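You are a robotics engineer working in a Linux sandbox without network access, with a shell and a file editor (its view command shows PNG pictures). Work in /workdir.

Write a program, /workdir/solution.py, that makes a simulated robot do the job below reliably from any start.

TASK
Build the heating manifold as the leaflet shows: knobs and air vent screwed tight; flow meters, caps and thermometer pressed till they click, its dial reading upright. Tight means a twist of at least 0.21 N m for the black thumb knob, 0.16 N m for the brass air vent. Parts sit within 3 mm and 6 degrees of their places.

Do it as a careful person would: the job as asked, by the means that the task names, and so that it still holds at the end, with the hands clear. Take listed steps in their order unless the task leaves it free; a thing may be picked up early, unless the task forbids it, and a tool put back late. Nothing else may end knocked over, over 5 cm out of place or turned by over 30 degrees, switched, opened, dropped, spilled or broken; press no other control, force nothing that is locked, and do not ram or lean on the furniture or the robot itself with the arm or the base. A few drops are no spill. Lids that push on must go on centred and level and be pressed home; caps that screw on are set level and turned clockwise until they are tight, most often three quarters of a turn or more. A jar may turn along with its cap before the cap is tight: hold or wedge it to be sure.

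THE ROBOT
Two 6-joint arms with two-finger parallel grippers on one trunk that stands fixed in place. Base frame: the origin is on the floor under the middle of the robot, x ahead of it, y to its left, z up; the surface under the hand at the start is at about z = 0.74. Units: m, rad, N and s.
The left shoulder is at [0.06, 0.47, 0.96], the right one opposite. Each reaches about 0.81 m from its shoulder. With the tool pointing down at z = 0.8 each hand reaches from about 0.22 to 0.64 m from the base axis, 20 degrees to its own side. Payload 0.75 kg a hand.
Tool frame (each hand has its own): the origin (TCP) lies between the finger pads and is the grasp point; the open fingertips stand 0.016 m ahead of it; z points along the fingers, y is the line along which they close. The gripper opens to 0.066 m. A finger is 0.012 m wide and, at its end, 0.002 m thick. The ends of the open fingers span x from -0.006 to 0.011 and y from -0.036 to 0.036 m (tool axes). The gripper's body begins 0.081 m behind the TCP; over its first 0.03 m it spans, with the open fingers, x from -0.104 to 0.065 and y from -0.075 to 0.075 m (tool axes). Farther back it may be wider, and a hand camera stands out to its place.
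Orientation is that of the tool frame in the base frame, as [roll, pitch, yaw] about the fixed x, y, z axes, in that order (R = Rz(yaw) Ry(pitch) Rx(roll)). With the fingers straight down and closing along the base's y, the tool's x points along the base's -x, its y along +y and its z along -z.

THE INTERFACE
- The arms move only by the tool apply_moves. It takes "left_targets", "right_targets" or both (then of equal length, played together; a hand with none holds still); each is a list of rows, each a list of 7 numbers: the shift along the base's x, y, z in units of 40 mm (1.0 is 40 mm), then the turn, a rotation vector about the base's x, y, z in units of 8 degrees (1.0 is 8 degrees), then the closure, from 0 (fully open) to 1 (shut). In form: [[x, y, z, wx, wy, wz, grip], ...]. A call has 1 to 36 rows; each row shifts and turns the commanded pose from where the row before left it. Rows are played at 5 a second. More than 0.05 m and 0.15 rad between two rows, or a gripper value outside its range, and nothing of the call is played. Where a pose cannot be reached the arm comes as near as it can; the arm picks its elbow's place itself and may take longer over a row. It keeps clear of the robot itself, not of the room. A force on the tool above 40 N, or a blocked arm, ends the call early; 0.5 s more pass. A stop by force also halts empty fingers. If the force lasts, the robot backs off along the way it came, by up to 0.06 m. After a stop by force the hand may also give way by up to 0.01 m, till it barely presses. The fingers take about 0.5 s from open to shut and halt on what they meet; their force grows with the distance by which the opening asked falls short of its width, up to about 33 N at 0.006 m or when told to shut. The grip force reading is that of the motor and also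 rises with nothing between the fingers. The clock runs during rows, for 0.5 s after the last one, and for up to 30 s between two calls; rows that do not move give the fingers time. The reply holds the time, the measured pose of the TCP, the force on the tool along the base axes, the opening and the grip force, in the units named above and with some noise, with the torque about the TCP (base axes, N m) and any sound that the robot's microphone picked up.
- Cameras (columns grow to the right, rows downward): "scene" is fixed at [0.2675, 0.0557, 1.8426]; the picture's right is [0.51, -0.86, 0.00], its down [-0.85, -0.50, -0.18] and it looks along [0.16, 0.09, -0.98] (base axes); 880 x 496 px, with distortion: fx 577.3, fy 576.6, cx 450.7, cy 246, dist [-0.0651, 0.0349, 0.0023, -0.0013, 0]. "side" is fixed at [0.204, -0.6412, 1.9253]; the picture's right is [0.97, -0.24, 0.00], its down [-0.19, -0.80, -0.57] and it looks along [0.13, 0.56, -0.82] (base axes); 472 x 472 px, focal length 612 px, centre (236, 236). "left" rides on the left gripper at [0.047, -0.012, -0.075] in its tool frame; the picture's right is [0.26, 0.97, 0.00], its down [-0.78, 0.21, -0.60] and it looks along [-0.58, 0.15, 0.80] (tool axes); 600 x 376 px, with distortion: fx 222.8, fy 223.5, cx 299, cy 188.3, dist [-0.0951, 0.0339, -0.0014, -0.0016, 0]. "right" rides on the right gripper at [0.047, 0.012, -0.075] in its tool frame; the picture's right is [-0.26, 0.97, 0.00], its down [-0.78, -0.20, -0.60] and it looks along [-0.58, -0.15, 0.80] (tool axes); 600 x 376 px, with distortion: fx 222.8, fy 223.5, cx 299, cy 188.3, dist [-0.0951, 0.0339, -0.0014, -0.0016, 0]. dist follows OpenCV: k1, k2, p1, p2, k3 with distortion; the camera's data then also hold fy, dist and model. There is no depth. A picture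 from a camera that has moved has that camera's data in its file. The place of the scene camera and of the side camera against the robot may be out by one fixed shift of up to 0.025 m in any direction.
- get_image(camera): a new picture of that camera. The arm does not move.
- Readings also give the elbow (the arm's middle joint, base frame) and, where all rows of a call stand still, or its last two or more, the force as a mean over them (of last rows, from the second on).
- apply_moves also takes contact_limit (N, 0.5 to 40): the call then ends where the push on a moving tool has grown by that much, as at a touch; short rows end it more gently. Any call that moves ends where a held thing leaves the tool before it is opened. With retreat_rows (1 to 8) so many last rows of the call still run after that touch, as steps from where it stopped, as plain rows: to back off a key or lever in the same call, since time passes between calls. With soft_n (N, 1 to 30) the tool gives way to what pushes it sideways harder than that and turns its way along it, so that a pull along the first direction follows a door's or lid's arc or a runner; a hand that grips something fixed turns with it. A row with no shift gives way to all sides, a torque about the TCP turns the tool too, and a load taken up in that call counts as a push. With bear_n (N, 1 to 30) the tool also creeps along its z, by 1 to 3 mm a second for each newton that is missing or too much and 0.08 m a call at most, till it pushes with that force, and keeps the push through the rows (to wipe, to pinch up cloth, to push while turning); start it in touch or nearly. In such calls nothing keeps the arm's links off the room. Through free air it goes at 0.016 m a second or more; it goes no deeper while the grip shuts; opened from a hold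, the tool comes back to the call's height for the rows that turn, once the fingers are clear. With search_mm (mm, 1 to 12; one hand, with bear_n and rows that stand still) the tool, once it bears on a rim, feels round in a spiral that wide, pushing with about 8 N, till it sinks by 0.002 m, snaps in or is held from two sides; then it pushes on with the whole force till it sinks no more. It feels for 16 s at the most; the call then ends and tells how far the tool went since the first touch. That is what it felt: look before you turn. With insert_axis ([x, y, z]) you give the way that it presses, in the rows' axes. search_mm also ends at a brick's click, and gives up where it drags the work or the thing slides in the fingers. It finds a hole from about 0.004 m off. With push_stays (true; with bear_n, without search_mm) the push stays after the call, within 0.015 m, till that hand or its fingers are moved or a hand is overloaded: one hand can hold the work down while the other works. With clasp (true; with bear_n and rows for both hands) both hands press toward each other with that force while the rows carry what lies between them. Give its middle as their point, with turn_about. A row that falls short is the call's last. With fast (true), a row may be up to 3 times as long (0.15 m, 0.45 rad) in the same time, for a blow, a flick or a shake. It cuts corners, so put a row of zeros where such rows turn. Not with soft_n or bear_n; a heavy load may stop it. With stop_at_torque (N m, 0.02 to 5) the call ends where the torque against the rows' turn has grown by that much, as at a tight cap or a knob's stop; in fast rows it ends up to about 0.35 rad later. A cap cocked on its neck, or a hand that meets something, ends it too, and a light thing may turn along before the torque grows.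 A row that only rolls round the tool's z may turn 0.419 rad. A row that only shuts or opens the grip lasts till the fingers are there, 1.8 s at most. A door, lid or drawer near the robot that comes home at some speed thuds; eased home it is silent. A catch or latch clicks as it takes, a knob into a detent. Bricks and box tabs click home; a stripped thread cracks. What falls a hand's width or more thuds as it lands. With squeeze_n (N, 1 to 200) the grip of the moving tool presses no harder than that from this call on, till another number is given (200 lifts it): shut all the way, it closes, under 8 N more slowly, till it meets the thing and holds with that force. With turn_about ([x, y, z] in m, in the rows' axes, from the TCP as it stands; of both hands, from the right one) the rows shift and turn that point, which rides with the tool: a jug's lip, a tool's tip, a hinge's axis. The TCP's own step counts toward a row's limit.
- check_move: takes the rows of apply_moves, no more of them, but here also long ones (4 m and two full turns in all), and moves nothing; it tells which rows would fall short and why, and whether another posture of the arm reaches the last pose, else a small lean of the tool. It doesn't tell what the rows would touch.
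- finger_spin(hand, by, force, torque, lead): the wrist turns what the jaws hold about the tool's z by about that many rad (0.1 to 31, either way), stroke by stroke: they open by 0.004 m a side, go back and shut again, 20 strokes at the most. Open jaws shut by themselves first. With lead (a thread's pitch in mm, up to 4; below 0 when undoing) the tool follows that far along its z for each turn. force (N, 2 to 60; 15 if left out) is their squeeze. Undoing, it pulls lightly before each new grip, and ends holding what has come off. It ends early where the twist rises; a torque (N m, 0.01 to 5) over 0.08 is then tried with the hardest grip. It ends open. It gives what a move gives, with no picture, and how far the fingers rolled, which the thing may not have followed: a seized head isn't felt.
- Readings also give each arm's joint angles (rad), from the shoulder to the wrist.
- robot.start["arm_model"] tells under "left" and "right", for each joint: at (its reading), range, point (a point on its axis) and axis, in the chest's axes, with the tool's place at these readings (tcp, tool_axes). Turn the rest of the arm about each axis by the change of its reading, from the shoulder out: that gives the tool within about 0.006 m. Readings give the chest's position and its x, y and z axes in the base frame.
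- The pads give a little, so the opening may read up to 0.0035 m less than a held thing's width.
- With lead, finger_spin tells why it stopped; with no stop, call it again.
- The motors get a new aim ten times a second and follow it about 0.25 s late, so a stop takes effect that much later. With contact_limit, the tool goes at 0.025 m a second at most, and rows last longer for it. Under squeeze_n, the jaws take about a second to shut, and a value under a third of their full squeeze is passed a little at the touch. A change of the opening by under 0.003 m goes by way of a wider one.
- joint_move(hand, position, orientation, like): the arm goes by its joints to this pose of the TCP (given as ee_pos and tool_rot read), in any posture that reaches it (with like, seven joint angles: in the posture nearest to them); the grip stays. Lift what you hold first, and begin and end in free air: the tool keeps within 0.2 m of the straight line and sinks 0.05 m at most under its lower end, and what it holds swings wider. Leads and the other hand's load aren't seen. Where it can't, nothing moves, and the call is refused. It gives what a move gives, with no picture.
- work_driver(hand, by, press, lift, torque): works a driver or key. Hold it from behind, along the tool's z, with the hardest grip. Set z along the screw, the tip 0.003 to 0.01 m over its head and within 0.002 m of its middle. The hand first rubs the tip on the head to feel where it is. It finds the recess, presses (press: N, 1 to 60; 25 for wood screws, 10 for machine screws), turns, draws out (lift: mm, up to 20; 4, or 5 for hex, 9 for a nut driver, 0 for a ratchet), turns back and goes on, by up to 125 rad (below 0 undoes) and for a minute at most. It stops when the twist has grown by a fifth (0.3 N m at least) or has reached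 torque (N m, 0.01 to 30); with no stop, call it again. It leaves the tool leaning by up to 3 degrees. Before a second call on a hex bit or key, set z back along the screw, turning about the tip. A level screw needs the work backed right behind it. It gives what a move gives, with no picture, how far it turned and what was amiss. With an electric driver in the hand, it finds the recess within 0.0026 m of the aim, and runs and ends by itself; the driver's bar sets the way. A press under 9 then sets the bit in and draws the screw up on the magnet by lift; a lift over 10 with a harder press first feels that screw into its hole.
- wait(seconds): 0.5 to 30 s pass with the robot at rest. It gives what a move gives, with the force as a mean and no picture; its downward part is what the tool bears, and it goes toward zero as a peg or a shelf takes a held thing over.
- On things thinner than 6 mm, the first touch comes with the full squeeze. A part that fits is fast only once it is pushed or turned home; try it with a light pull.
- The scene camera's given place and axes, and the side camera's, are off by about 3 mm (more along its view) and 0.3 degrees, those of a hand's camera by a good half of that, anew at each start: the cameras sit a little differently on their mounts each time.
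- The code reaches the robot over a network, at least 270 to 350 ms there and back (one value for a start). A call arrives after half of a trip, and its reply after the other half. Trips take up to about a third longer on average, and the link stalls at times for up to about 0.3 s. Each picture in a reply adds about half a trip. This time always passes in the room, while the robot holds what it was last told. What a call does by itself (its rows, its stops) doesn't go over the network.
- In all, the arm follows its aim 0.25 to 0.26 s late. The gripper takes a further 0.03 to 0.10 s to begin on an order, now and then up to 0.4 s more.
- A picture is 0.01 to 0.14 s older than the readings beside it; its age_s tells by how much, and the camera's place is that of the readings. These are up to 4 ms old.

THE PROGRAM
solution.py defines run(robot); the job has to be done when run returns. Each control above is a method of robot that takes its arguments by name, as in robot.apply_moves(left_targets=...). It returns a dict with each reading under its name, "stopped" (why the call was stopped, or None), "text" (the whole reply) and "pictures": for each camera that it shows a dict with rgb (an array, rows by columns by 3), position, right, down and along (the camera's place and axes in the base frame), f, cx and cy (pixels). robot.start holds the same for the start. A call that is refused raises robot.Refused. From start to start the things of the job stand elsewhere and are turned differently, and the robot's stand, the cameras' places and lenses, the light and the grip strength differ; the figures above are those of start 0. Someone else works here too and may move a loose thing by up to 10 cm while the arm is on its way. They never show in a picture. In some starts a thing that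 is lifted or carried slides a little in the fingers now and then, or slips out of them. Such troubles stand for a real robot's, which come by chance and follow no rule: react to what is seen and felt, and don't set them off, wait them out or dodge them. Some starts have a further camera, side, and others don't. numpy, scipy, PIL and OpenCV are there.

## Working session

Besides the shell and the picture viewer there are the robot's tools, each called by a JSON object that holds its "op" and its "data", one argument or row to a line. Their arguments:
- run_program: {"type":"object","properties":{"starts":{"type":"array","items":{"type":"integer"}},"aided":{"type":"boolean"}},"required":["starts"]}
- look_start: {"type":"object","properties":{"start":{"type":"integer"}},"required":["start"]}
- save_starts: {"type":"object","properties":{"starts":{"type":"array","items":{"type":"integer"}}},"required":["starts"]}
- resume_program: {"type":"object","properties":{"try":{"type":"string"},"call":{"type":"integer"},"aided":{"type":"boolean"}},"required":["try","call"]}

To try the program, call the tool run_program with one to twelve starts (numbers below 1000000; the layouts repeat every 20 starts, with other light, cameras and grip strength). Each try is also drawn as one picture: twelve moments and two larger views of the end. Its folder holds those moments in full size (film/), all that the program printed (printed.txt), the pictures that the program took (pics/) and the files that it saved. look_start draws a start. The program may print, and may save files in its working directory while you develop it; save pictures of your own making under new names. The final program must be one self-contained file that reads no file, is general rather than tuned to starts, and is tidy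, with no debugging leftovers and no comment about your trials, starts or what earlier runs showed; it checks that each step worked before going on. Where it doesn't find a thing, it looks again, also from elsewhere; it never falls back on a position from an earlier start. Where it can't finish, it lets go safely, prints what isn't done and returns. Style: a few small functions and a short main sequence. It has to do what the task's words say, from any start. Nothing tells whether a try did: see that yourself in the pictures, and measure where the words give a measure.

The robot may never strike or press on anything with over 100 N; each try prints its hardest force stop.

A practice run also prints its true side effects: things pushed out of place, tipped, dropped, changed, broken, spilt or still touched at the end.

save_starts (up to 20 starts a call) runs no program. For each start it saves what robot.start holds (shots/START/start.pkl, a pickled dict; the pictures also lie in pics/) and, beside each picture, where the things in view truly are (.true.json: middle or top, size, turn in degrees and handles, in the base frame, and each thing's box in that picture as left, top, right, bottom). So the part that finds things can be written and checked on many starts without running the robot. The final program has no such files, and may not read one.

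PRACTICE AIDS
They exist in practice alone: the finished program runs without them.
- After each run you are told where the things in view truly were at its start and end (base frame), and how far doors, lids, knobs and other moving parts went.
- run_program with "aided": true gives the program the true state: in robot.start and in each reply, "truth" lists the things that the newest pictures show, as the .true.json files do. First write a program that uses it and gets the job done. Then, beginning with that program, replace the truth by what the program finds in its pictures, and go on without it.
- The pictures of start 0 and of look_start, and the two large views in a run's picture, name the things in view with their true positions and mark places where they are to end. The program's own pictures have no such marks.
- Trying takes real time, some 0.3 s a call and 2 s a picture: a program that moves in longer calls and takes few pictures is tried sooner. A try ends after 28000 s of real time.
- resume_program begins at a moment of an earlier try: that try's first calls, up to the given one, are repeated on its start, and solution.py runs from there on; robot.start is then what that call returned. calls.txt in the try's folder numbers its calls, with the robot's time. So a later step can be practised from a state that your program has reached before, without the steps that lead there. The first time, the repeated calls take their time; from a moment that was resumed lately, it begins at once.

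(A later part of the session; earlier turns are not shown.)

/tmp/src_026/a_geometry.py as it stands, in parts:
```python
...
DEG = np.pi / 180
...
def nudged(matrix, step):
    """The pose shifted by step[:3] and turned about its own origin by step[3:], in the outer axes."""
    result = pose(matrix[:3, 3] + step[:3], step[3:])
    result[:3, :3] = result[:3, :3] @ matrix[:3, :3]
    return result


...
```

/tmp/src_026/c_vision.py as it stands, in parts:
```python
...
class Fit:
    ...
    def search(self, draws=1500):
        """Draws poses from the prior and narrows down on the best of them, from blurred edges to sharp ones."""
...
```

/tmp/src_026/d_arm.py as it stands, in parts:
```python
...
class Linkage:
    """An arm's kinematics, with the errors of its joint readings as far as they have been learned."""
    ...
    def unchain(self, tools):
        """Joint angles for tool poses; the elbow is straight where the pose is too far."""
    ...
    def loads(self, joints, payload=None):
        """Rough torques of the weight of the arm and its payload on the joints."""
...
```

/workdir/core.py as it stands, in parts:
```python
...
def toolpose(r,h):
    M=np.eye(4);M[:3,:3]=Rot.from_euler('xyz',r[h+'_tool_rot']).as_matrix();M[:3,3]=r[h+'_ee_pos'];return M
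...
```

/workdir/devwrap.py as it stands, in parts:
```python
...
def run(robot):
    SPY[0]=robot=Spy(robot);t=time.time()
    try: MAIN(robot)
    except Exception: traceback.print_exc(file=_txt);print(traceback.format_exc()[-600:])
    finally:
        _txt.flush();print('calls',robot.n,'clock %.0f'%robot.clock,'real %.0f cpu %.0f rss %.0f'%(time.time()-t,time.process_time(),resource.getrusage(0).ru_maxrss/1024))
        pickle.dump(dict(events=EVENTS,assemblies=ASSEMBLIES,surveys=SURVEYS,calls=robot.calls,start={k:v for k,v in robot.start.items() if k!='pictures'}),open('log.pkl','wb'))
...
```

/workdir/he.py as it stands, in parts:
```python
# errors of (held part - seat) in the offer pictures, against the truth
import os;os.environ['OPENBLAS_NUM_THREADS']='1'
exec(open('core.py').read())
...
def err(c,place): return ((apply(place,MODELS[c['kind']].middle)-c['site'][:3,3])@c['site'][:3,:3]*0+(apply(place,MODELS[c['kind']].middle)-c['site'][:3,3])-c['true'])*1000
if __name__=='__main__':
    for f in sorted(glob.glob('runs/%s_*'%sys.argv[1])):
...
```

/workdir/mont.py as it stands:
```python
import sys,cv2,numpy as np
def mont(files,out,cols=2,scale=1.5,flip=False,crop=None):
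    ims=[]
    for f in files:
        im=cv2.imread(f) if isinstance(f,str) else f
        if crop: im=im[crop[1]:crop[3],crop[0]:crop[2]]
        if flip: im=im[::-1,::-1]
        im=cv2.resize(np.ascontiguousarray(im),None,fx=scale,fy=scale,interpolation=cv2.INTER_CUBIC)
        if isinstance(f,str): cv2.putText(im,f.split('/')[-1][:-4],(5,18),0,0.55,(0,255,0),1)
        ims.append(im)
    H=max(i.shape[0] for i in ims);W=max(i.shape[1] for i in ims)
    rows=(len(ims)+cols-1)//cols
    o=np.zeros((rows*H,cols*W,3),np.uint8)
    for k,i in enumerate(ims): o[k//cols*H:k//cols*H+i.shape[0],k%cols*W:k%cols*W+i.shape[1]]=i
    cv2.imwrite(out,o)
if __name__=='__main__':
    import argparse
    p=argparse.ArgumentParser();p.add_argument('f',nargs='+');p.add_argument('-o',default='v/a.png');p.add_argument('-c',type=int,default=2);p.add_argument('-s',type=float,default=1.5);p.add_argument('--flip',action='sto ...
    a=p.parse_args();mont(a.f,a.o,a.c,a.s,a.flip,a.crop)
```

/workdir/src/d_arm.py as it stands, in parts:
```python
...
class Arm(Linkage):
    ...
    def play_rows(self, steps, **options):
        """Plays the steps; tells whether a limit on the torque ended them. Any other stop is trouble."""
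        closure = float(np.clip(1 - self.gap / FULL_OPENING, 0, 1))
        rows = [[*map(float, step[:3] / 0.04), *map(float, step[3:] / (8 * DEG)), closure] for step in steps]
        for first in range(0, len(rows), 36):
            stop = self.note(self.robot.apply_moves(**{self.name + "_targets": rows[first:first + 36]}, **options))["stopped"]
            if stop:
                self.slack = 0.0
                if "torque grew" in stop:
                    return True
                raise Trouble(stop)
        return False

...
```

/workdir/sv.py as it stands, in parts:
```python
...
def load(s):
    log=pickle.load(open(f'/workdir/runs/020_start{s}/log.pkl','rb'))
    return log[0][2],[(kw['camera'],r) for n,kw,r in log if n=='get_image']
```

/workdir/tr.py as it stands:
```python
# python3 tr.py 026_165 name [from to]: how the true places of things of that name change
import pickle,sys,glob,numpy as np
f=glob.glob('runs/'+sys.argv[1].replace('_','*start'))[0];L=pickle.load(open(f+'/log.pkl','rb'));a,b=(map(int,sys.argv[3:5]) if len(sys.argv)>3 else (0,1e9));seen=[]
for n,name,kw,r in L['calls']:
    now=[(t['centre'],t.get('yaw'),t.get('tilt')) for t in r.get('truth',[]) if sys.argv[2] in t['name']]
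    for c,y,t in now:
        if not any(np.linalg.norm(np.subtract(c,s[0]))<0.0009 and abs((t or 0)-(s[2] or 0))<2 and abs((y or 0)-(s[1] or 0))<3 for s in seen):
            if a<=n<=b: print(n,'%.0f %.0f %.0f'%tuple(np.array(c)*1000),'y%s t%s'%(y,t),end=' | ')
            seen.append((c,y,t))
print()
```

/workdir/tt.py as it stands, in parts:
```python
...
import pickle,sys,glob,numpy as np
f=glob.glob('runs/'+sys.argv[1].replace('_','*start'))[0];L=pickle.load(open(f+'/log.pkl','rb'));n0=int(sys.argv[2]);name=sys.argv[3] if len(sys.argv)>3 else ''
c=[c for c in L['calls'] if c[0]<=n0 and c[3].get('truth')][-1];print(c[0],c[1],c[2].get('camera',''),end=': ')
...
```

```bash
cd /workdir && ./ll 026 171 196 480 130 | grep -av -e 'travel' -e swivel -e 'shut ' -e 'settle' -e 'fit#.* knob' | grep -a -A32 'do_step 3' | head -50; python3 tr.py 026_171 bridge 150 900;  python3 tr.py 026_171 bar 100 900
```

```text
232 do_step 3
232 next_move 3 -> Move(0.7 bridge(284.6 -272.6 740.2|0.1 -0.1 y-93.9) R tilt10 w20 own)
232 pick Move(0.7 bridge(284.6 -272.6 740.2|0.1 -0.1 y-93.9) R tilt10 w20 own)
232 approach R bridge(284.6 -272.6 740.2|0.1 -0.1 y-93.9) (-4.8 0 20.8|10 0 y0) 44
235 fit#114 bridge 0.79/1.00 [-1.8 -0.5 0.9|-0.3 0.4 -0.1]
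238 fit#115 bridge 0.78/0.97 [-0.6 -0.3 -1|-0.1 0 0.2]
239 -> (282.2 -273.4 740.1|0.5 0.3 y-93.8)
242 fit#116 bridge 0.69/0.86 [-0.1 0.2 -0.5|-0.8 -1.4 -0.3]
242 fit#117 bridge 0.62/0.95 [0.4 3.1 -1.5|-3.1 -2 -0.6]
242 drop_off R True -> (485.3 -57.5 787 y0.1),
242 mount R bridge@(0, -122, 47) 
242 insert R bridge@(0, -122, 47) 
243 offer R bridge@(0, -122, 47) 
244 lower R (485.3 -57.5 787 y0.1) 44 -> 45.38 [0.8 2.4 45.4|0.3 0 0.2]w19.2 F[14 15 -3]
245 fit#118 bridge 0.46/0.87 [-0.5 0 -0.6|-0.2 0.8 0.4]
245 fit#119 bridge 0.46/0.87 [-0.6 0 -0.8|-0.4 0.9 0.4]
245 fit#120 assembly 0.49/0.50 [-0.5 -2.7 -1.7|0.2 0.4 -0.1]
246 lower R (484.8 -60.4 784.8|0.4 -0.2 y0) 35 -> 33.77 [-1.9 0.6 33.8|-1.3 0.7 -0.2]w19.2 F[1 1 3]
247 fit#121 bridge 0.54/0.87 [0.2 0 0.2|-0.1 0.1 -0.1]
247 fit#122 bridge 0.54/0.87 [0.3 0 0.2|0 0.1 -0.1]
247 fit#123 assembly 0.51/0.41 [-0.8 -2.8 -1.2|0.2 0.5 -0.1]
247 -> (484.6 -60.5 785.3|0.5 -0.2 y0)
252 lower R (484.6 -60.5 785.3|0.5 -0.2 y0) 24 -> 24.23 [-0.3 -0.8 24.2|-0.4 -0.9 0.3]w19.2 F[7 7 0]
253 lower R (484.6 -60.5 785.3|0.5 -0.2 y0) 15 -> 22.18 [1.8 1.4 22.2|0.3 -1.6 0.1]w19.2 F[-2 -2 9]
254 offer R bridge@(0, -122, 47) 
255 lower R (485.3 -57.5 787 y0.1) 44 -> 44.97 [-0.1 -0.1 45|0.4 -0.6 -0.2]w19.2 F[-2 -2 2]
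256 fit#124 bridge 0.48/0.84 [-0.7 -0.2 1.4|0 2.6 0.3]
256 fit#125 bridge 0.51/0.81 [0.4 -0.8 3.6|-0.4 0.9 -0.2]
256 fit#126 assembly 0.49/0.49 [-0.4 -2.3 -1.2|0.3 0.5 -0.1]
257 lower R (485 -60.1 785.2|0.5 -0.3 y0) 35 -> 29.32 [0.4 -1.1 29.3|0.3 0.3 -0.4]w19.2 F[ 7 8 -1]
258 fit#127 bridge 0.55/0.91 [0.1 0.3 0.1|1.1 0.1 0]
258 fit#128 bridge 0.55/0.90 [0 0.4 0|1.5 0.1 0]
258 fit#129 assembly 0.53/0.43 [-0.3 -2.2 -1.4|0.3 0.4 -0.1]
173 424 -185 748 y95.0 t1 | 174 422 -186 794 y95.0 t1 | 176 298 -19 785 y179.0 t2 | 178 295 -17 759 y180.0 t2 | 179 295 -17 750 y180.0 t2 | 180 294 -16 749 y-180.0 t2 | 181 295 -16 748 y180.0 t2 | 182 295 -15 747 y180.0 t0 | 183 294 -16 748 y180.0 t0 | 184 294 -16 747 y180.0 t0 | 196 295 -16 747 y180.0 t0 | 197 295 -19 797 y180.0 t0 | 199 477 169 857 y-90.0 t1 | 200 476 171 838 y-90.0 t1 | 202 477 171 830 y-90.0 t1 | 204 476 172 824 y-90.0 t1 | 205 476 171 821 y-90.0 t1 | 206 477 172 820 y-90.0 t1 | 207 478 171 858 y-90.0 t1 | 208 479 170 838 y-90.0 t2 | 209 476 172 823 y-90.0 t1 | 210 476 172 821 y-90.0 t1 | 212 478 170 820 y-90.0 t2 | 213 478 170 816 y-90.0 t3 | 214 474 173 859 y-90.0 t4 | 215 478 170 838 y-90.0 t4 | 217 479 173 833 y-90.0 t1 | 219 476 171 823 y-90.0 t1 | 220 475 172 820 y-90.0 t1 | 221 477 169 858 y-90.0 t2 | 222 478 171 838 y-90.0 t1 | 225 478 170 822 y-90.0 t1 | 226 476 171 822 y-90.0 t1 | 228 477 171 811 y-90.0 t1 | 229 476 171 800 y-90.0 t2 | 230 476 172 794 y-88.0 t0 | 240 275 -286 747 y-4.0 t0 | 241 272 -289 795 y-4.0 t0 | 243 480 -71 845 y90.0 t3 | 244 477 -69 840 y91.0 t1 | 246 475 -74 827 y90.0 t2 | 247 474 -74 827 y90.0 t2 | 248 475 -72 823 y90.0 t1 | 249 474 -74 820 y90.0 t1 | 250 475 -76 821 y90.0 t1 | 251 476 -75 822 y90.0 t1 | 252 475 -76 817 y90.0 t1 | 253 477 -74 816 y90.0 t2 | 254 475 -74 856 y91.0 t3 | 255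 476 -72 840 y90.0 t3 | 257 476 -76 822 y90.0 t1 | 259 475 -73 825 y90.0 t1 | 260 475 -74 822 y90.0 t2 | 261 477 -73 822 y90.0 t1 | 262 477 -75 821 y90.0 t2 | 263 476 -75 820 y90.0 t2 | 265 477 -73 819 y90.0 t1 | 266 475 -73 809 y90.0 t1 | 267 476 -72 795 y90.0 t1 | 268 476 -72 794 y90.0 t0 | 550 475 -72 795 y90.0 t0 | 551 476 -73 795 y90.0 t0 | 561 476 -72 794 y94.0 t0 | 569 476 -72 795 y94.0 t0 | 570 476 -71 795 y94.0 t0 | 571 476 -71 794 y94.0 t0 | 573 477 -73 795 y93.0 t0 | 578 476 -73 794 y94.0 t0 | 580 477 -73 794 y93.0 t0 | 582 476 -73 795 y86.0 t0 | 583 476 -73 795 y93.0 t0 | 585 477 -71 795 y89.0 t0 | 586 477 -71 794 y89.0 t0 | 587 476 -71 794 y89.0 t0 | 588 475 -71 794 y89.0 t0 | 605 477 -72 795 y90.0 t1 | 607 476 -72 795 y85.0 t0 | 610 476 -72 794 y85.0 t0 | 623 476 -73 794 y86.0 t0 | 625 477 -72 794 y87.0 t0 | 637 477 -72 795 y87.0 t2 | 638 477 -72 795 y87.0 t0 | 679 477 -71 794 y92.0 t0 | 682 475 -72 794 y91.0 t0 | 696 476 -71 795 y85.0 t0 | 715 477 -72 795 y93.0 t0 | 736 477 -73 795 y90.0 t0 | 737 477 -73 795 y87.0 t0 | 771 477 -72 794 y92.0 t0 | 842 476 -73 797 y94.0 t3 | 
103 284 -24 762 y-88.0 t0 | 149 283 -23 762 y-87.0 t0 | 150 281 -16 802 y-87.0 t1 | 152 423 50 839 y-90.0 t2 | 153 427 53 814 y-90.0 t3 | 154 427 52 814 y-90.0 t3 | 155 432 49 811 y-90.0 t1 | 157 435 47 809 y-89.0 t1 | 158 432 47 807 y-90.0 t1 | 159 431 49 805 y-90.0 t1 | 160 431 49 803 y-90.0 t2 | 161 432 50 792 y-90.0 t2 | 162 432 50 791 y-90.0 t2 | 163 432 50 786 y-90.0 t0 | 
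```

```bash
cd /workdir && ./ll 026 171 425 480 130 | grep -av -e 'travel' | tail -48 | cut -c1-110; python3 tr.py 026_171 knob 425 900 | cut -c1-1500
```

```text
426 do_step 5
426 next_move 5 -> Move(0.8 knob(595.7 -103.9 739.9|-0.2 -0.1 y0) R tilt25 w29 own)
426 pick Move(0.8 knob(595.7 -103.9 739.9|-0.2 -0.1 y0) R tilt25 w29 own)
426 approach R knob(595.7 -103.9 739.9|-0.2 -0.1 y0) (-0.2 -0.1 23.7|18.9 15.8 y-140) 53
429 fit#166 knob 0.71/1.00 [-1.4 0.5 -1.7|0 -0.1 0]
432 fit#167 knob 0.71/1.00 [-0.3 0.1 -0.3|0 -0.1 0]
434 settle R (593.6 -103.4 761.6|19.2 15.9 y-139.9) -> True [0.4 0.1 2|-0.5 0.4 0]
434 -> (593.9 -103.2 737.9|-0.3 -0.1 y0)
435 shut R knob 29 -> w29.1 F[-4 -3 3]
437 fit#168 knob 0.62/0.99 [1.6 0.5 -0.8|-0.3 0.1 0]
437 fit#169 knob 0.62/0.99 [2 0.7 -1|-0.2 -0.5 1.1]
437 drop_off R True -> (485.3 -57.5 806 y0.1),
437 mount R knob@(0, -122, 62) 
437 insert R knob@(0, -122, 62) 
438 offer R knob@(0, -122, 62) 
439 lower R (485.3 -57.5 802 y0.1) 36 -> 37.3 [0.5 0.5 37.3|-0.3 0.6 0]w29.1 F[1 1 3]
440 fit#170 knob 0.63/0.98 [-0.3 -0.1 0.2|0.2 0.4 0.3]
440 fit#171 knob 0.64/0.98 [-0.9 -0.3 0.5|0.4 1.4 1.4]
440 fit#172 assembly 0.48/0.51 [-0.2 0.5 -0.8|0.3 -0.4 0]
441 lower R (484.7 -57.3 800.5|-0.4 -0.3 y0.1) 27 -> 27.78 [-1.1 -0.2 27.8|0 0.4 -0.1]w29.1 F[1 0 3]
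442 fit#173 knob 0.59/0.98 [-0.2 -0.3 0.3|-0.3 -0.7 0.3]
442 fit#174 knob 0.60/0.99 [-0.5 -0.5 0.5|-0.5 -0.2 1.5]
442 fit#175 assembly 0.49/0.47 [-0.5 0.5 -0.9|0.3 -0.2 0.1]
442 -> (484.9 -57.3 800.5|-0.2 -0.3 y0.2)
444 settle R (482.8 -59.1 842.1|19.3 16.3 y-140.7) -> True [0.2 0.1 1.1|-0.1 1.2 -0.1]
445 lower R (484.9 -57.3 800.5|-0.2 -0.3 y0.2) 16 -> 16.76 [-0.9 -0.6 16.8|0.1 -1.2 0.1]w29.1 F[1 1 3]
446 lower R (484.9 -57.3 800.5|-0.2 -0.3 y0.2) 7 -> 6.42 [0.1 1.1 6.4|-0.1 -0.2 0]w29.1 F[-3 -3 2]
447 lower R (484.9 -57.3 800.5|-0.2 -0.3 y0.2) 4 -> 6.42 [0.2 1.1 6.4|-0.1 -0.2 0]w29.1 F[-1 -1 3]
449 let_go R 53 -> 
449 screw knob(485.3 -57.5 806 y0.1)
449 stroke R,10,130,170
449 approach R knob(485.3 -57.5 806 y0) (-1.3 1.6 23.5|-6.4 7.6 y-50) 43
451 fit#176 knob 0.47/1.00 [-2.4 -2.4 1|0.4 0.2 0]
454 fit#177 knob 0.57/1.00 [0.4 0.5 -0.1|-0.1 0.2 0]
464 settle R (482.2 -58 830.4|-6.8 7.9 y-50) -> False [1.4 0.5 8.5|0.4 -0.6 -0.1]
464 -> (483.4 -59.5 806.9|0.4 -0.2 y0)
465 shut R knob 29 -> w28.8 F[-2 -1 0]
466 swivel R -170 -> False (484.3 -59.3 827.6|6 -9.1 y140.9)w28.8 F[-10 -10 2]
468 swivel R 169.7 0.005968 -> False (480.4 -58.9 831.1|-7 7.6 y-50.5)w43.8 F[-13 -11 0]
469 fit#178 knob 0.58/1.00 [-0.3 -0.1 0.1|0 0 0]
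472 settle R (481.7 -58.1 830.4|-6.4 7.6 y-50) -> False [-0.2 0.3 3.9|-0.3 -0.9 0]
473 shut R knob 29 -> w28.9 F[-5 -4 0]
474 swivel R -170 -> False (485.1 -60.9 835.3|5.9 -9.5 y140.7)w28.9 F[-11 -11 4]
476 swivel R 170 002053 -> False (479.7 -61.3 827.1|-7 7.8 y-50.6)w42.8 F[-13 -10 1]
477 fit#179 knob 0.09/1.00 [1.6 1.6 0|0 0 0]
477 TROUBLE in screw : the knob is off its thread
477 free_hands 
478 survey 5
435 586 -118 750 y112.0 t0 | 436 586 -118 798 y112.0 t0 | 438 480 -74 872 y112.0 t0 | 439 476 -74 850 y112.0 t1 | 441 474 -74 839 y112.0 t0 | 443 476 -73 833 y112.0 t1 | 444 475 -74 831 y112.0 t1 | 445 474 -74 828 y112.0 t1 | 446 476 -72 817 y111.0 t0 | 465 476 -72 818 y110.0 t0 | 466 476 -72 822 y-60.0 t3 | 467 476 -72 817 y-60.0 t0 | 473 476 -72 818 y-60.0 t0 | 474 477 -75 826 y131.0 t3 | 475 424 -200 749 y-106.0 t180 | 520 424 -201 749 y-106.0 t180 | 521 421 -203 797 y-106.0 t179 | 522 421 -202 797 y-106.0 t180 | 523 481 -72 869 y-96.0 t179 | 524 476 -72 849 y-96.0 t179 | 526 475 -73 846 y-96.0 t179 | 528 475 -73 839 y-96.0 t179 | 529 474 -74 835 y-96.0 t178 | 530 476 -72 875 y-96.0 t179 | 531 474 -72 851 y-96.0 t180 | 532 474 -73 837 y-96.0 t180 | 533 475 -75 835 y-96.0 t179 | 534 476 -74 872 y-96.0 t179 | 535 477 -74 850 y-96.0 t179 | 536 475 -74 838 y-96.0 t180 | 537 475 -73 832 y-96.0 t180 | 538 474 -74 825 y-96.0 t180 | 539 476 -73 822 y-96.0 t179 | 540 476 -72 812 y-96.0 t180 | 551 476 -72 812 y146.0 t178 | 552 476 -72 812 y145.0 t180 | 556 476 -71 812 y147.0 t180 | 559 476 -72 812 y27.0 t177 | 560 476 -72 812 y27.0 t180 | 561 476 -72 811 y30.0 t180 | 566 477 -72 812 y28.0 t180 | 567 475 -72 812 y-91.0 t179 | 569 476 -72 812 y-89.0 t180 | 571 476 -72 811 y-89.0 t180 | 572 476 -72 812 y-93.0 t180 | 573 476 -71 812 y148.0 t177 | 574 476 -72 812 y148.0 t180 | 575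 476 -72 812 y154.0 t180 | 577 476 -72 811 y154.0 t180 | 580 476 -73 812 y151.0 t179 | 581 477 -72 812 y33.0 
```

```bash
cd /workdir && cat > jq.py <<'E'
# python3 jq.py 026_171 from to arm: commanded (accumulated) against measured
import os;os.environ['OPENBLAS_NUM_THREADS']='1'
exec(open('core.py').read())
import sys
np.set_printoptions(precision=1,suppress=True,linewidth=200)
def track(run,arm):
    f=glob.glob('runs/'+run.replace('_','*start'))[0];L=pickle.load(open(f+'/log.pkl','rb'));K=Linkage(L['start'],arm);T=toolpose(L['start'],arm);out=[]
    for n,name,kw,r in L['calls']:
        if arm+'_targets' not in kw: continue
        qs=[K.unchain(T)]
        for row in kw[arm+'_targets']: T=nudged(T,np.r_[np.array(row[:3])*.04,np.array(row[3:6])*8*DEG]);qs.append(K.unchain(T))
        M=toolpose(r,arm);odd=bool(r['stopped']) or 'out of reach' in r['text']
        if odd: T=M
        out.append(dict(n=n,cmd=np.array(qs),q=K.unchain(M),T=T,M=M,odd=odd,r=r,kw=kw))
    return K,out
if __name__=='__main__':
    K,out=track(sys.argv[1],sys.argv[4])
    for o in out:
        if int(sys.argv[2])<=o['n']<=int(sys.argv[3]): print(o['n'],len(o['cmd'])-1,'cmd z %.1f meas z %.1f'%(o['T'][2,3]*1e3,o['M'][2,3]*1e3),'dcmd',(o['cmd'][-1]-o['cmd'][0])[:3]*1e3,'meas-cmd',(o['q']-o['cmd'][-1])*1e3,'q %.2f %.2f'%tuple(o['q'][1:3]),'L%.1f'%K.loads(o['q'])[1],'!'*o['odd'])
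E
python3 jq.py 026_171 450 476 right
```

```text
450 22 cmd z 879.2 meas z 886.4 dcmd [ -78.1  419.6 -840.5] meas-cmd [  -2.9   92.7 -203.3   18.6  144.1   25.1] q 1.10 0.34 L12.4 
452 3 cmd z 884.6 meas z 869.6 dcmd [   5.6 -138.8  247.1] meas-cmd [ -7.2  58.2 -59.7  14.3  85.3   9.4] q 0.93 0.73 L12.0 
453 4 cmd z 836.9 meas z 847.0 dcmd [-0.1 57.7 50. ] meas-cmd [ -6.4  14.3 -60.8   7.9  76.6   6.1] q 0.94 0.77 L12.0 
455 3 cmd z 822.1 meas z 828.1 dcmd [  2.9  39.9 -27.9] meas-cmd [ -8.6  11.5 -40.4  13.5  64.4  -0.7] q 0.98 0.77 L12.1 
456 4 cmd z 882.3 meas z 867.4 dcmd [  0.5 -64.1 -78.6] meas-cmd [ -9.6  62.8 -69.8  14.7  77.7   2. ] q 0.97 0.66 L12.1 
457 3 cmd z 854.0 meas z 847.6 dcmd [ 0.9 12.5 70.5] meas-cmd [ -9.6  43.  -60.1  11.3  71.5   6.2] q 0.96 0.74 L12.0 
458 3 cmd z 820.4 meas z 829.4 dcmd [-0.1 46.8 23.1] meas-cmd [ -6.6   9.3 -46.7  12.   64.    6.7] q 0.97 0.78 L12.0 
459 2 cmd z 820.0 meas z 828.0 dcmd [0.  0.1 0.2] meas-cmd [ -6.4  12.2 -48.8  14.4  72.3   3.8] q 0.98 0.77 L12.0 
460 4 cmd z 880.2 meas z 868.9 dcmd [ -3.1 -62.5 -81.1] meas-cmd [ -4.3  47.1 -51.3  14.3  70.1   1. ] q 0.95 0.69 L12.0 
461 3 cmd z 832.9 meas z 843.6 dcmd [-2.  60.4 41.8] meas-cmd [ -3.   14.9 -63.1   9.2  83.    5.6] q 0.98 0.72 L12.1 
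462 3 cmd z 820.9 meas z 830.5 dcmd [-0.  12.1 17.4] meas-cmd [ -3.4  20.4 -70.8   9.5  84.4  10.4] q 1.00 0.73 L12.1 
463 2 cmd z 820.9 meas z 827.6 dcmd [-0.1 -0.1  0.1] meas-cmd [ -3.7  22.6 -64.9   8.9  79.4   4.4] q 1.00 0.74 L12.1 
464 2 cmd z 821.0 meas z 823.2 dcmd [ 0.1  0.  -0. ] meas-cmd [ -4.1  22.8 -49.9  12.8  67.3   0.1] q 1.00 0.75 L12.1 
465 1 cmd z 821.0 meas z 823.7 dcmd [0. 0. 0.] meas-cmd [ -4.3  24.1 -54.1  12.7  65.3   0.5] q 1.00 0.75 L12.1 
466 34 cmd z 820.6 meas z 828.8 dcmd [ 108.7   99.5 -193. ] meas-cmd [  9.  -31.3  35.4 -14.4 -12.4   1.1] q 1.04 0.64 L12.2 
467 1 cmd z 820.6 meas z 828.6 dcmd [0. 0. 0.] meas-cmd [  9.1 -31.2  36.  -15.4 -13.1   1.4] q 1.04 0.64 L12.2 
468 33 cmd z 826.2 meas z 832.3 dcmd [-109.2 -118.2  211.7] meas-cmd [ -2.4  17.9 -53.8   8.6  69.1   5.8] q 0.97 0.77 L12.0 
470 2 cmd z 825.2 meas z 831.8 dcmd [-0.2  1.2  1.7] meas-cmd [ -4.1  33.7 -86.1  12.4  95.5   3.5] q 0.99 0.74 L12.1 
471 2 cmd z 825.1 meas z 827.9 dcmd [ 0.1  0.1 -0.3] meas-cmd [ -6.   32.1 -69.4  17.9  76.6  -2.7] q 0.99 0.75 L12.1 
472 2 cmd z 825.1 meas z 827.8 dcmd [-0.  -0.1  0. ] meas-cmd [ -6.4  31.9 -68.8  17.3  76.   -2.8] q 0.99 0.75 L12.1 
473 1 cmd z 825.1 meas z 828.3 dcmd [0. 0. 0.] meas-cmd [ -6.3  31.5 -69.7  17.3  75.3  -2.5] q 0.99 0.75 L12.1 
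474 34 cmd z 824.7 meas z 836.5 dcmd [ 109.2  113.5 -219.9] meas-cmd [  7.2 -30.2  21.5 -17.1  -0.1  -0.8] q 1.04 0.62 L12.2 
475 1 cmd z 824.7 meas z 836.7 dcmd [0. 0. 0.] meas-cmd [  8.1 -27.7  16.6 -21.1   4.2  -1. ] q 1.04 0.62 L12.3 
476 33 cmd z 822.3 meas z 828.3 dcmd [-109.9 -122.6  247. ] meas-cmd [ -5.3  16.8 -51.   11.5  71.6   6.4] q 0.97 0.80 L12.0 
```

```bash
cd /workdir && ./ll 026 173 36 135 130 | grep -av -e 'travel' -e 'fit#.* assembly' | grep -a -e thermo -e found -e settle -e '-> (' | cut -c1-120; python3 lg.py 026_173 $(grep -a 'fit#.* thermometer' runs/026_start173/log.txt | head -5 | sed -E 's/.*fit#([0-9]+).*/\1g/')
```

```text
37 found 21 of 21, cpu 16
37 thermometer(634.5 111 738.2|-7.5 -3.9 y-149.8) 0.72
37 next_move 0 -> Move(7 thermometer(634.5 111 738.2|-7.5 -3.9 y-149.8) L tilt24 w35 aside) cpu3
37 pick Move(7 thermometer(634.5 111 738.2|-7.5 -3.9 y-149.8) L tilt24 w35 aside)
37 approach L thermometer(634.5 111 738.2|-7.5 -3.9 y-149.8) (-0.4 0.7 37.7|-8.9 15.5 y-60) 45
39 fit#28 thermometer 0.08/1.00 [-6.8 -4.5 0.1|0 -0.1 0]
39 TROUBLE in approach : the thermometer is not where it was
75 found 20 of 20, cpu 8
75 thermometer(696.6 60.2 754.2|-73 13.9 y-98.6) 0.38
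75 next_move 0 -> Move(12.6 thermometer(696.6 60.2 754.2|-73 13.9 y-98.6) L tilt38 w35 aside) cpu6
75 pick Move(12.6 thermometer(696.6 60.2 754.2|-73 13.9 y-98.6) L tilt38 w35 aside)
75 approach L thermometer(696.6 60.2 754.2|-73 13.9 y-98.6) (0.8 3.1 37.1|-10.5 -43.1 y75) 45
77 fit#45 thermometer 0.38/0.84 [-1.1 -0.9 -14.4|3 18.7 -9.8]
80 fit#46 thermometer 0.42/1.00 [0.9 -1.7 -2|1.3 4.1 -0.9]
86 settle L (670.2 71.8 760.2|6.2 -18.7 y-12.4) -> False [37.7 -21.9 -80.8|1.8 3.2 -0.5]
86 -> (696.4 57.6 737.7|-49.1 22.1 y-96)
87 TROUBLE in shut : the fingers missed the thermometer
126 found 20 of 20, cpu 12
126 next_move 0 -> Move(13.2 thermometer(696.6 60.2 752.8|-73 13.7 y-97.2) L tilt40 w35 aside) cpu4
126 pick Move(13.2 thermometer(696.6 60.2 752.8|-73 13.7 y-97.2) L tilt40 w35 aside)
126 approach L thermometer(696.6 60.2 752.8|-73 13.7 y-97.2) (2.1 7.8 32.3|-10.4 -42.1 y-105) 45
128 fit#63 thermometer 0.56/1.00 [3.9 0.4 5|-3.2 -14.6 1.9]
131 fit#64 thermometer 0.24/1.00 [-3 1.3 -0.3|-0.3 -1.4 -0.4]
131 TROUBLE in approach : the thermometer is not where it was
```

View /workdir/v/a.png

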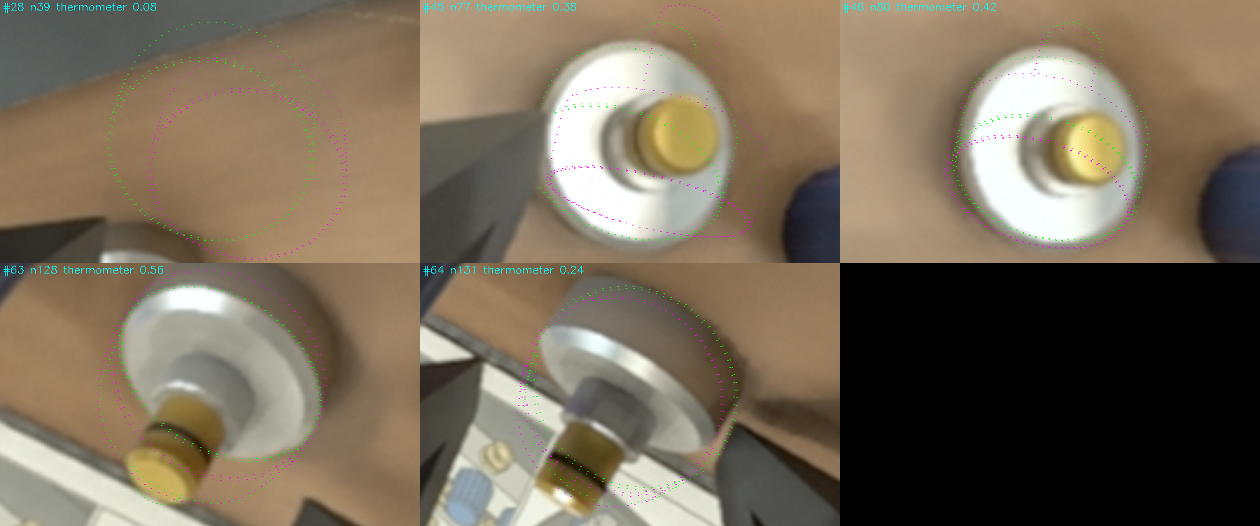

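```bash
cd /workdir && for s in 170 161; do python3 tr.py 026_$s bridge 0 2500 | tr '|' '\n' | grep -E ' 79[3-6] y-?[89]' | tr '\n' '|' | cut -c1-700; echo; grep -a -e do_step -e 'screw ' runs/026_start$s/log.txt | sed -E 's/^ *([0-9]+) +[0-9]+ +/\1 /' | cut -c1-14| tr '\n' ' ' | cut -c1-260; echo; done; python3 tr.py 026_167 bridge 160 260 | cut -c1-600; ./ll 026 167 160 260 | grep -a -e 'bridge' | cut -c1-100 | head -30
```

```text
 251 476 172 794 y-90.0 t0 | 284 475 -72 796 y-90.0 t3 | 285 476 -73 794 y-90.0 t0 | 460 475 -73 795 y-90.0 t0 | 588 476 -71 795 y-90.0 t0 | 589 476 -72 795 y-97.0 t0 | 618 476 -72 794 y-96.0 t0 |

37 do_step 0 116 do_step 1 180 do_step 1 205 do_step 2 253 do_step 3 287 do_step 4 372 screw knob 481 do_step 5 510 screw knob 651 do_step 6 677 screw vent 800 do_step 7 842 do_step 8 874 do_step 9 917 do_step 10 1055 do_step 1 1083 do_step 1 1114 do_step 1 11

 402 476 171 795 y-90.0 t1 | 403 477 172 794 y-90.0 t0 | 449 475 -73 796 y-90.0 t1 | 450 475 -72 794 y-90.0 t0 | 561 476 171 794 y-94.0 t0 | 567 475 -72 795 y-90.0 t0 | 657 476 -73 795 y-95.0 t0 | 676 476 -71 795 y-95.0 t0 | 731 476 -72 795 y-95.0 t0 | 738 476 -71 794 y-94.0 t0 |

37 do_step 0 125 do_step 0 215 do_step 0 262 do_step 0 307 do_step 0 330 do_step 1 354 do_step 2 405 do_step 3 452 do_step 4 477 screw knob 604 do_step 5 631 screw knob 767 do_step 6 795 screw vent 913 do_step 7 957 do_step 8 985 do_step 9 1024 do_step 1 1078 

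169 317 51 798 y-30.0 t0 | 171 353 23 747 y157.0 t180 | 216 350 24 747 y157.0 t180 | 217 353 23 797 y157.0 t179 | 219 478 168 863 y-90.0 t178 | 220 476 172 844 y-90.0 t179 | 222 478 173 836 y-90.0 t178 | 224 478 173 825 y-90.0 t177 | 225 477 173 824 y-91.0 t178 | 226 477 172 861 y-91.0 t177 | 227 479 171 841 y-91.0 t177 | 228 478 172 828 y-91.0 t177 | 229 478 172 824 y-91.0 t177 | 230 480 171 822 y-91.0 t170 | 231 477 173 863 y-91.0 t166 | 232 481 172 847 y-91.0 t167 | 234 480 173 835 y-88.0 t175 | 236 476 171 830 y-90.0 t180 | 237 474 171 824 y-90.0 t179 | 238 475 173 816 y-90.0 t179 | 239 47
160 fit#94 bridge 0.95/0.81 [0.2 0.3 0.1|-0.1 -0.1 -0.3]
160 next_move 2 -> Move(0.1 bridge(310.5 44.8 740 y59.8) L tilt0 w20 own)
160 pick Move(0.1 bridge(310.5 44.8 740 y59.8) L tilt0 w20 own)
160 approach L bridge(310.5 44.8 740 y59.8) (-3.5 0 21.5 y0) 44
163 fit#95 bridge 0.91/0.95 [2.7 2 2|0 -0.2 0]
166 fit#96 bridge 0.89/0.92 [-0.1 -0.1 0.3|-0.1 -0.1 0]
168 shut L bridge 20 -> w19.4 F[ 1 -2 3]
170 fit#97 bridge 0.71/0.89 [-0.5 -1.5 -0.1|-0.8 -1.1 0.2]
170 fit#98 bridge 0.71/0.94 [-0.2 -0.9 0.3|-1.2 -1.7 0.2]
170 mount L bridge@(0, 122, 47) (0 0 0 y180)
170 insert L bridge@(0, 122, 47) (0 0 0 y180)
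209 bridge(346 16.1 739.8|0.2 0.2 y-112.1) 0.73
209 next_move 2 -> Move(0.2 bridge(346 16.1 739.8|0.2 0.2 y-112.1) L tilt0 w20 own)
209 pick Move(0.2 bridge(346 16.1 739.8|0.2 0.2 y-112.1) L tilt0 w20 own)
209 approach L bridge(346 16.1 739.8|0.2 0.2 y-112.1) (3.5 0 21.5 y180) 44
211 fit#115 bridge 0.80/0.99 [2.6 2.5 -2.9|-0.5 -0.2 -0.7]
214 fit#116 bridge 0.83/0.93 [0.5 -0.3 -0.8|0.2 -0.4 0.1]
216 shut L bridge 20 -> w19.4 F[-3 3 9]
218 fit#117 bridge 0.70/0.81 [-3.3 -0.3 -0.4|0.4 -0.4 0]
218 fit#118 bridge 0.66/0.80 [-3.4 -0.3 1.2|-2.9 -0.3 -0.6]
218 mount L bridge@(0, 122, 47) 
218 insert L bridge@(0, 122, 47) 
219 offer L bridge@(0, 122, 47) 
221 fit#119 bridge 0.59/0.77 [-1.2 -0.6 2|0.1 1.3 0.3]
221 fit#120 bridge 0.62/0.80 [0.5 0.1 -0.7|0 -0.4 -0.2]
223 fit#122 bridge 0.60/0.79 [-1 -0.3 1.6|0.4 1.2 0.4]
223 fit#123 bridge 0.60/0.79 [-1.2 -0.3 1.8|0.4 1.2 0.4]
231 offer L bridge@(0, 122, 47) 
233 fit#125 bridge 0.57/0.62 [-2.4 -0.3 4.4|-0.6 8.7 -2.8]
233 fit#126 bridge 0.56/0.79 [-2.5 0.5 2.9|0.2 13.8 -0.8]
```

```bash
cd /workdir && ./ll 026 170 510 652 | grep -a -e stroke -e 'swivel' -e 'settle' | sed -E 's/\|[^)]*\)w[0-9.]+//; s/ [RL] / /; s/swivel/sw/; s/settle \([^)]*\)/se/; s/\|[^]]*\]/]/; s/ -> / /; s/False/-/' | tr '\n' ';' | cut -c1-2600; echo; python3 tr.py 026_170 knob 575 600;  python3 - <<'E'
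import pickle,numpy as np
L=pickle.load(open('runs/026_start170/log.pkl','rb'))
for n,name,kw,r in L['calls']:
    if 580<=n<=592 and name!='get_image': print(n,[(t['name'][:7],t['centre'],t['yaw']) for t in r['truth'] if ('bridge' in t['name'] or 'knob' in t['name']) and t['centre'][1]<0],r['right_ee_pos'][2])
E
```

```text
510 stroke R,0,140,180;527 se - [1.5 1.6 7.5];529 sw -180 - (479 -57.4 823.6 F[ 5 6 -7];531 sw 179.5 0.009874 - (475.5 -56.1 839.8 F[ 5 6 -4];533 se True [1.2 0.2 1.4];535 sw -180 - (480.6 -57.9 828.2 F[-4 -4 5];537 sw 179.3 0.01034 - (474.3 -54.3 840.2 F[12 12 -4];541 se - [0.7 1.6 4.6];543 sw -180 - (479 -57.2 825 F[-11 -9 -4];545 sw 179.3 0.005658 - (476.1 -56.2 836 F[ 4 4 -4];547 se True [0.9 -0.5 -2.7];549 sw -180 - (480.6 -57.7 831.2 F[-9 -8 6];551 sw 179 0.005605 - (475.9 -56.2 835 F[15 15 -2];557 se - [0.9 0.4 3.6];559 sw -180 - (480.2 -57.8 824.7 F[14 15 -6];561 sw 179.3 0.003488 - (477.8 -57.1 834.1 F[11 12 -3];563 se True [0.5 -0.4 -0.7];565 sw -180 - (480.5 -57.8 828.6 F[0 0 3];567 sw 179.3 0.003685 - (475 -54.6 832.7 F[10 10 -2];569 se True [0.7 -1.1 -0.1];571 sw -180 - (480.4 -57.9 827.6 F[15 15 2];573 sw 179.3 0.008124 - (475 -56.6 836.8 F[15 14 -3];578 se True [0.2 0.7 1.3];580 sw -180 - (479.1 -56.8 825.3 F[11 11 -6];582 sw 179.2 0.006216 - (474.4 -55.2 838.1 F[14 14 -3];588 se - [0.6 0.1 10];590 sw -180 True (472.8 -54.1 816.4 F[ 3 0 -1];592 sw 3.596 0.01374 - (470.7 -54.4 827.1 F[ 2 2 -5];596 se True [1.3 0.5 -0.9];598 sw -180 - (480.3 -57.8 827.1 F[11 11 1];600 sw 179.1 0.003497 - (475.4 -56.5 827.5 F[15 14 -3];603 se True [0.3 0 0];605 sw -180 - (479.8 -57.1 826.6 F[6 7 0];607 sw 179.3 0.002977 - (474.8 -56.8 832.2 F[15 15 -2];609 se True [0.1 0.2 1.4];611 sw -180 - (479.9 -57.5 823.8 F[13 13 4];613 sw 178.8 0.006563 - (475.2 -55.1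 832.3 F[ 9 8 -4];616 se True [0.2 0.8 2.1];618 sw -180 - (478.7 -56.8 822.7 F[17 17 0];620 sw 179 0.007733 - (474.7 -57.6 833.3 F[ 6 6 -4];622 se True [0.4 -0.3 -0.8];624 sw -180 True (478.3 -53.4 825.7 F[12 11 4];626 sw 56.6 0.003985 - (475 -53.2 829.3 F[12 13 -3];628 se True [0.7 -0.6 -0.2];630 sw -180 True (475 -48.9 825.3 F[12 12 3];632 sw 28.7 0.003052 - (473.3 -48 828.2 F[14 14 -3];638 se - [-0.1 2 1.2];640 sw -180 True (477.8 -54.3 824.2 F[11 12 4];642 sw 32.19 0.005706 - (475.4 -54.7 829.4 F[ 8 8 -4];645 se True [1 -0.5 1.2];647 sw -180 True (475.2 -53.6 823.9 F[ 9 10 2];648 sw -10 - (474.9 -52.5 824 F[-10 -10 3];

580 476 -72 813 y21.0 t0 | 598 476 -72 813 y-159.0 t0 | 
580 [('clamp b', [0.475, -0.073, 0.795], -90.0), ('black t', [0.476, -0.072, 0.813], 21.0)] 0.8235
581 [('clamp b', [0.475, -0.073, 0.795], -90.0), ('black t', [0.476, -0.072, 0.813], 21.0)] 0.823
582 [('clamp b', [0.475, -0.073, 0.795], -90.0), ('black t', [0.476, -0.072, 0.813], 21.0)] 0.8363
584 [('clamp b', [0.475, -0.073, 0.795], -90.0), ('black t', [0.476, -0.072, 0.813], 21.0)] 0.8205
585 [('clamp b', [0.475, -0.073, 0.795], -90.0), ('black t', [0.476, -0.072, 0.813], 21.0)] 0.8668
586 [('clamp b', [0.475, -0.073, 0.795], -90.0), ('black t', [0.476, -0.072, 0.813], 21.0)] 0.842
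587 [('clamp b', [0.475, -0.073, 0.795], -90.0), ('black t', [0.476, -0.072, 0.813], 21.0)] 0.817
588 [('clamp b', [0.476, -0.071, 0.795], -90.0), ('black t', [0.476, -0.072, 0.813], 21.0)] 0.8158
589 [('clamp b', [0.476, -0.072, 0.795], -97.0), ('black t', [0.476, -0.072, 0.813], 21.0)] 0.8155
590 [('clamp b', [0.476, -0.072, 0.795], -97.0), ('black t', [0.476, -0.072, 0.813], 21.0)] 0.8147
591 [('clamp b', [0.476, -0.072, 0.795], -97.0), ('black t', [0.476, -0.072, 0.813], 21.0)] 0.815
592 [('clamp b', [0.476, -0.072, 0.795], -97.0), ('black t', [0.476, -0.072, 0.813], 21.0)] 0.8253
```

```bash
cd /workdir && cat > zst.py <<'E'
import re,glob,pickle,sys,numpy as np
rows=[];S=[]
for f in sorted(glob.glob('runs/%s_*/log.txt'%sys.argv[1])):
    C={c[0]:c[3] for c in pickle.load(open(f[:-3]+'pkl','rb'))['calls']};k=0;last=0
    for l in open(f,errors='replace'):
        if ' offer ' in l: k=2
        m=re.search(r'^ *(\d+).*lower ([LR]) .*\) (-?\d+) -> (\S+) ',l)
        if m:
            k-=1
            if k==0: rows.append((C[int(m[1])][{'L':'left','R':'right'}[m[2]]+'_joint angles'][3],float(m[4])-int(m[3])))
        m=re.search(r'^ *(\d+).*settle ([LR]) .* -> (\w+) \[(\S+) (\S+) (\S+)\|',l)
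        if m and {'L':'left','R':'right'}[m[2]]+'_joint angles' in C[int(m[1])]: S.append((C[int(m[1])][{'L':'left','R':'right'}[m[2]]+'_joint angles'][3],m[3]=='True',np.hypot(float(m[4]),float(m[5])),float(m[6]),int(m[1])-last))
        last=int(l.split()[0]) if l.split() and l.split()[0].isdigit() else last
rows=np.array(rows);S=np.array(S,float)
for a,b in zip([0,.6,.7,.8,.9,1,1.2,1.5],[.6,.7,.8,.9,1,1.2,1.5,3]):
    r=rows[(rows[:,0]>=a)&(rows[:,0]<b),1];s=S[(S[:,0]>=a)&(S[:,0]<b)]
    if len(s): print(a,b,'lower n%d %.1f±%.1f'%(len(r),r.mean(),r.std()) if len(r) else '','| settle n%d fail %.0f%% low>4.5 %.0f%% side>2 %.0f%% calls %.1f'%(len(s),100-100*s[:,1].mean(),100*(s[:,3]>4.5).mean(),100*(s[:,2]>2).mean(),s[:,4].mean()))
E
python3 zst.py 026
```

```text
0 0.6  | settle n1 fail 100% low>4.5 0% side>2 100% calls 6.0
0.6 0.7 lower n3 -2.5±3.1 | settle n1 fail 100% low>4.5 0% side>2 0% calls 8.0
0.7 0.8 lower n1 -3.8±0.0 | settle n48 fail 35% low>4.5 23% side>2 6% calls 3.6
0.8 0.9 lower n11 -1.6±2.4 | settle n81 fail 22% low>4.5 4% side>2 4% calls 3.4
0.9 1 lower n11 -1.1±3.6 | settle n95 fail 4% low>4.5 2% side>2 0% calls 2.1
1 1.2 lower n93 -0.6±2.5 | settle n212 fail 15% low>4.5 1% side>2 1% calls 3.4
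1.2 1.5 lower n49 1.0±1.6 | settle n317 fail 18% low>4.5 4% side>2 7% calls 2.7
1.5 3 lower n6 -0.5±0.9 | settle n178 fail 6% low>4.5 0% side>2 1% calls 2.7
```

```bash
cd /workdir && ./ll 026 167 62 77 120 | grep -av -e 'travel' | tail -13; python3 tr.py 026_167 return 60 78; ./ll 026 161 125 270 120 | grep -a -e 'supply' -e settle -e lower | grep -av -e 'fit#' -e offer -e insert -e 'pick ' | cut -c1-125; python3 tr.py 026_161 supply 140 310 | cut -c1-1100
```

```text
69 next_move 1 -> Move(0.4 return bar(241.5 -12.7 740|-0.2 0 y4.4) L tilt10 w21 own)
69 pick Move(0.4 return bar(241.5 -12.7 740|-0.2 0 y4.4) L tilt10 w21 own)
69 approach L return bar(241.5 -12.7 740|-0.2 0 y4.4) (0 -2.1 48.5|0 -10 y90) 45
71 fit#50 return bar 0.65/0.64 [0.8 0.7 1.4|-0.1 0.2 0.1]
71 fit#51 return bar 0.63/0.47 [0.7 0.8 1.5|0 0.2 0.2]
71 fit#52 return bar 0.55/0.81 [0.9 1.1 1.5|0.3 0.3 0.2]
74 fit#53 return bar 0.61/0.69 [-0.2 0 0.3|0 0.2 -0.1]
74 fit#54 return bar 0.62/0.53 [0 -0.1 0.3|-0.2 0.1 -0.1]
74 fit#55 return bar 0.53/0.86 [-0.2 0 0.4|0 0.1 -0.1]
75 settle L (242.4 -13.9 790.3|0.6 -10.1 y94.5) -> True [0.4 -0.3 1.2|-0.1 0.4 -0.3]
75 -> (242.1 -12 741.8|0.2 0.1 y4.4)
76 TROUBLE in shut : the fingers missed the return bar
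76 free_hands 

125 supply bar(396.8 28.2 750.1|-5.2 -0.2 y-118.5) 0.52
125 next_move 0 -> Move(2.5 supply bar(396.8 28.2 750.1|-5.2 -0.2 y-118.5) L tilt29 w21 own)
125 approach L supply bar(396.8 28.2 750.1|-5.2 -0.2 y-118.5) (-1.1 0 48.7|31 0 y180) 45
135 settle L (392.7 29.2 800.1|-10.1 -27.2 y59.2) -> True [-0.8 -0.2 -0.5|1.1 -0.2 -0.2]
136 shut L supply bar 21 -> w21.2 F[0 0 6]
138 mount L supply bar@(37, 0, 24) 
140 lower L (528.3 54.7 764 y-0.2) 34 -> 32.12 [-0.3 -1.4 32.1|0.3 0.1 0.1]w21.3 F[ 1 -2 -2]
142 lower L (527.1 54.3 764|-0.2 -0.1 y-0.2) 25 -> 25.55 [0.5 0.2 25.6|0.5 -0.1 0.3]w21.3 F[ 0 0 -2]
153 settle L (524.7 54.2 832.4|32.6 0 y179.7) -> False [-0.4 -0.5 3.3|-1 0 -0.1]
154 lower L (526.9 54.2 763.8|-0.1 -0.1 y-0.1) 14 -> 15.66 [0.5 0.1 15.7|0.9 0 0]w21.3 F[-2 2 -3]
155 lower L (526.9 54.2 763.8|-0.1 -0.1 y-0.1) 5 -> 11.86 [2 -2.2 11.9|0.3 -0.6 0.1]w21.3 F[ 0 0 -2]
157 lower L (528.3 54.7 764 y-0.2) 34 -> 34.99 [-2.9 0.6 35|3.6 1.1 2.8]w21.3 F[ 3 -5 -3]
159 lower L (527.4 55.9 761.8|-0.2 -0.4 y-0.1) 25 -> 25.61 [-0.3 3.4 25.6|3 1 2.6]w21.3 F[ 2 -4 -3]
168 settle L (525.2 54.7 831.7|32.7 0.1 y179.8) -> False [-2.9 -2.6 1.6|-2.2 0.1 -2.1]
169 lower L (527.3 54.9 763.1|-0.1 -0.2 y-0.1) 14 -> 15.17 [0.8 2.1 15.2|1.4 0.5 2.5]w21.1 F[ 7 -9 -4]
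170 lower L (527.3 54.9 763.1|-0.1 -0.2 y-0.1) 5 -> 8.307 [0.4 0.3 8.3|0.8 -0.2 1]w21.4 F[ 8 -11 0]
171 lower L (527.3 54.9 763.1|-0.1 -0.2 y-0.1) -2 -> 7.995 [1.1 0 8|0.6 -0.4 0.6]w21.4 F[-1 0 4]
173 check_seat L supply bar(528.3 54.7 764 y-0.2) supply bar@(37, 0, 24)
179 TROUBLE in check_seat : the supply bar does not sit in its place
215 supply bar(530.6 53.1 770.5|-2.8 2.2 y1.2) 0.53
215 next_move 0 -> Move(6.2 supply bar(530.6 53.1 770.5|-2.8 2.2 y1.2) L tilt34 w21 own)
215 approach L supply bar(530.6 53.1 770.5|-2.8 2.2 y1.2) (-0.6 1 48.7|14.9 -26.5 y120) 45
223 settle L (527 56.3 820.1|19.1 -28.8 y119.4) -> True [0.1 0.2 1.7|0.6 0.1 0.1]
224 TROUBLE in shut : the fingers missed the supply bar
262 next_move 0 -> Move(10 supply bar(530.9 52.7 770.3|-2.2 2.5 y1.4) L tilt39 w21 own)
262 approach L supply bar(530.9 52.7 770.3|-2.2 2.5 y1.4) (0 1.9 48.5|0 -36 y90) 45
268 settle L (528.4 57.3 819.4|3.1 -38.7 y89.4) -> True [0.2 0.2 0.3|-0.1 0.1 0.1]
269 TROUBLE in shut : the fingers missed the supply bar
140 506 49 819 y-90.0 t0 | 142 505 50 812 y-90.0 t0 | 144 504 51 805 y-90.0 t1 | 145 504 51 802 y-90.0 t0 | 146 505 52 840 y-87.0 t4 | 147 503 50 816 y-88.0 t2 | 148 503 50 802 y-90.0 t1 | 149 508 53 845 y-87.0 t3 | 150 505 50 818 y-88.0 t2 | 151 502 50 803 y-90.0 t1 | 152 503 51 802 y-89.0 t1 | 153 505 50 802 y-90.0 t1 | 155 507 48 798 y-90.0 t1 | 156 507 48 843 y-87.0 t4 | 157 504 49 822 y-87.0 t4 | 159 505 54 810 y-88.0 t3 | 161 506 52 803 y-88.0 t2 | 162 506 52 801 y-88.0 t1 | 163 503 55 838 y-86.0 t6 | 164 505 50 820 y-87.0 t3 | 165 503 51 802 y-88.0 t3 | 167 507 52 802 y-88.0 t2 | 168 508 52 803 y-88.0 t2 | 169 507 52 800 y-88.0 t1 | 170 507 50 793 y-89.0 t5 | 172 507 49 793 y-89.0 t4 | 173 507 49 792 y-89.0 t4 | 224 509 49 792 y-88.0 t3 | 225 508 49 792 y-89.0 t3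 | 
```

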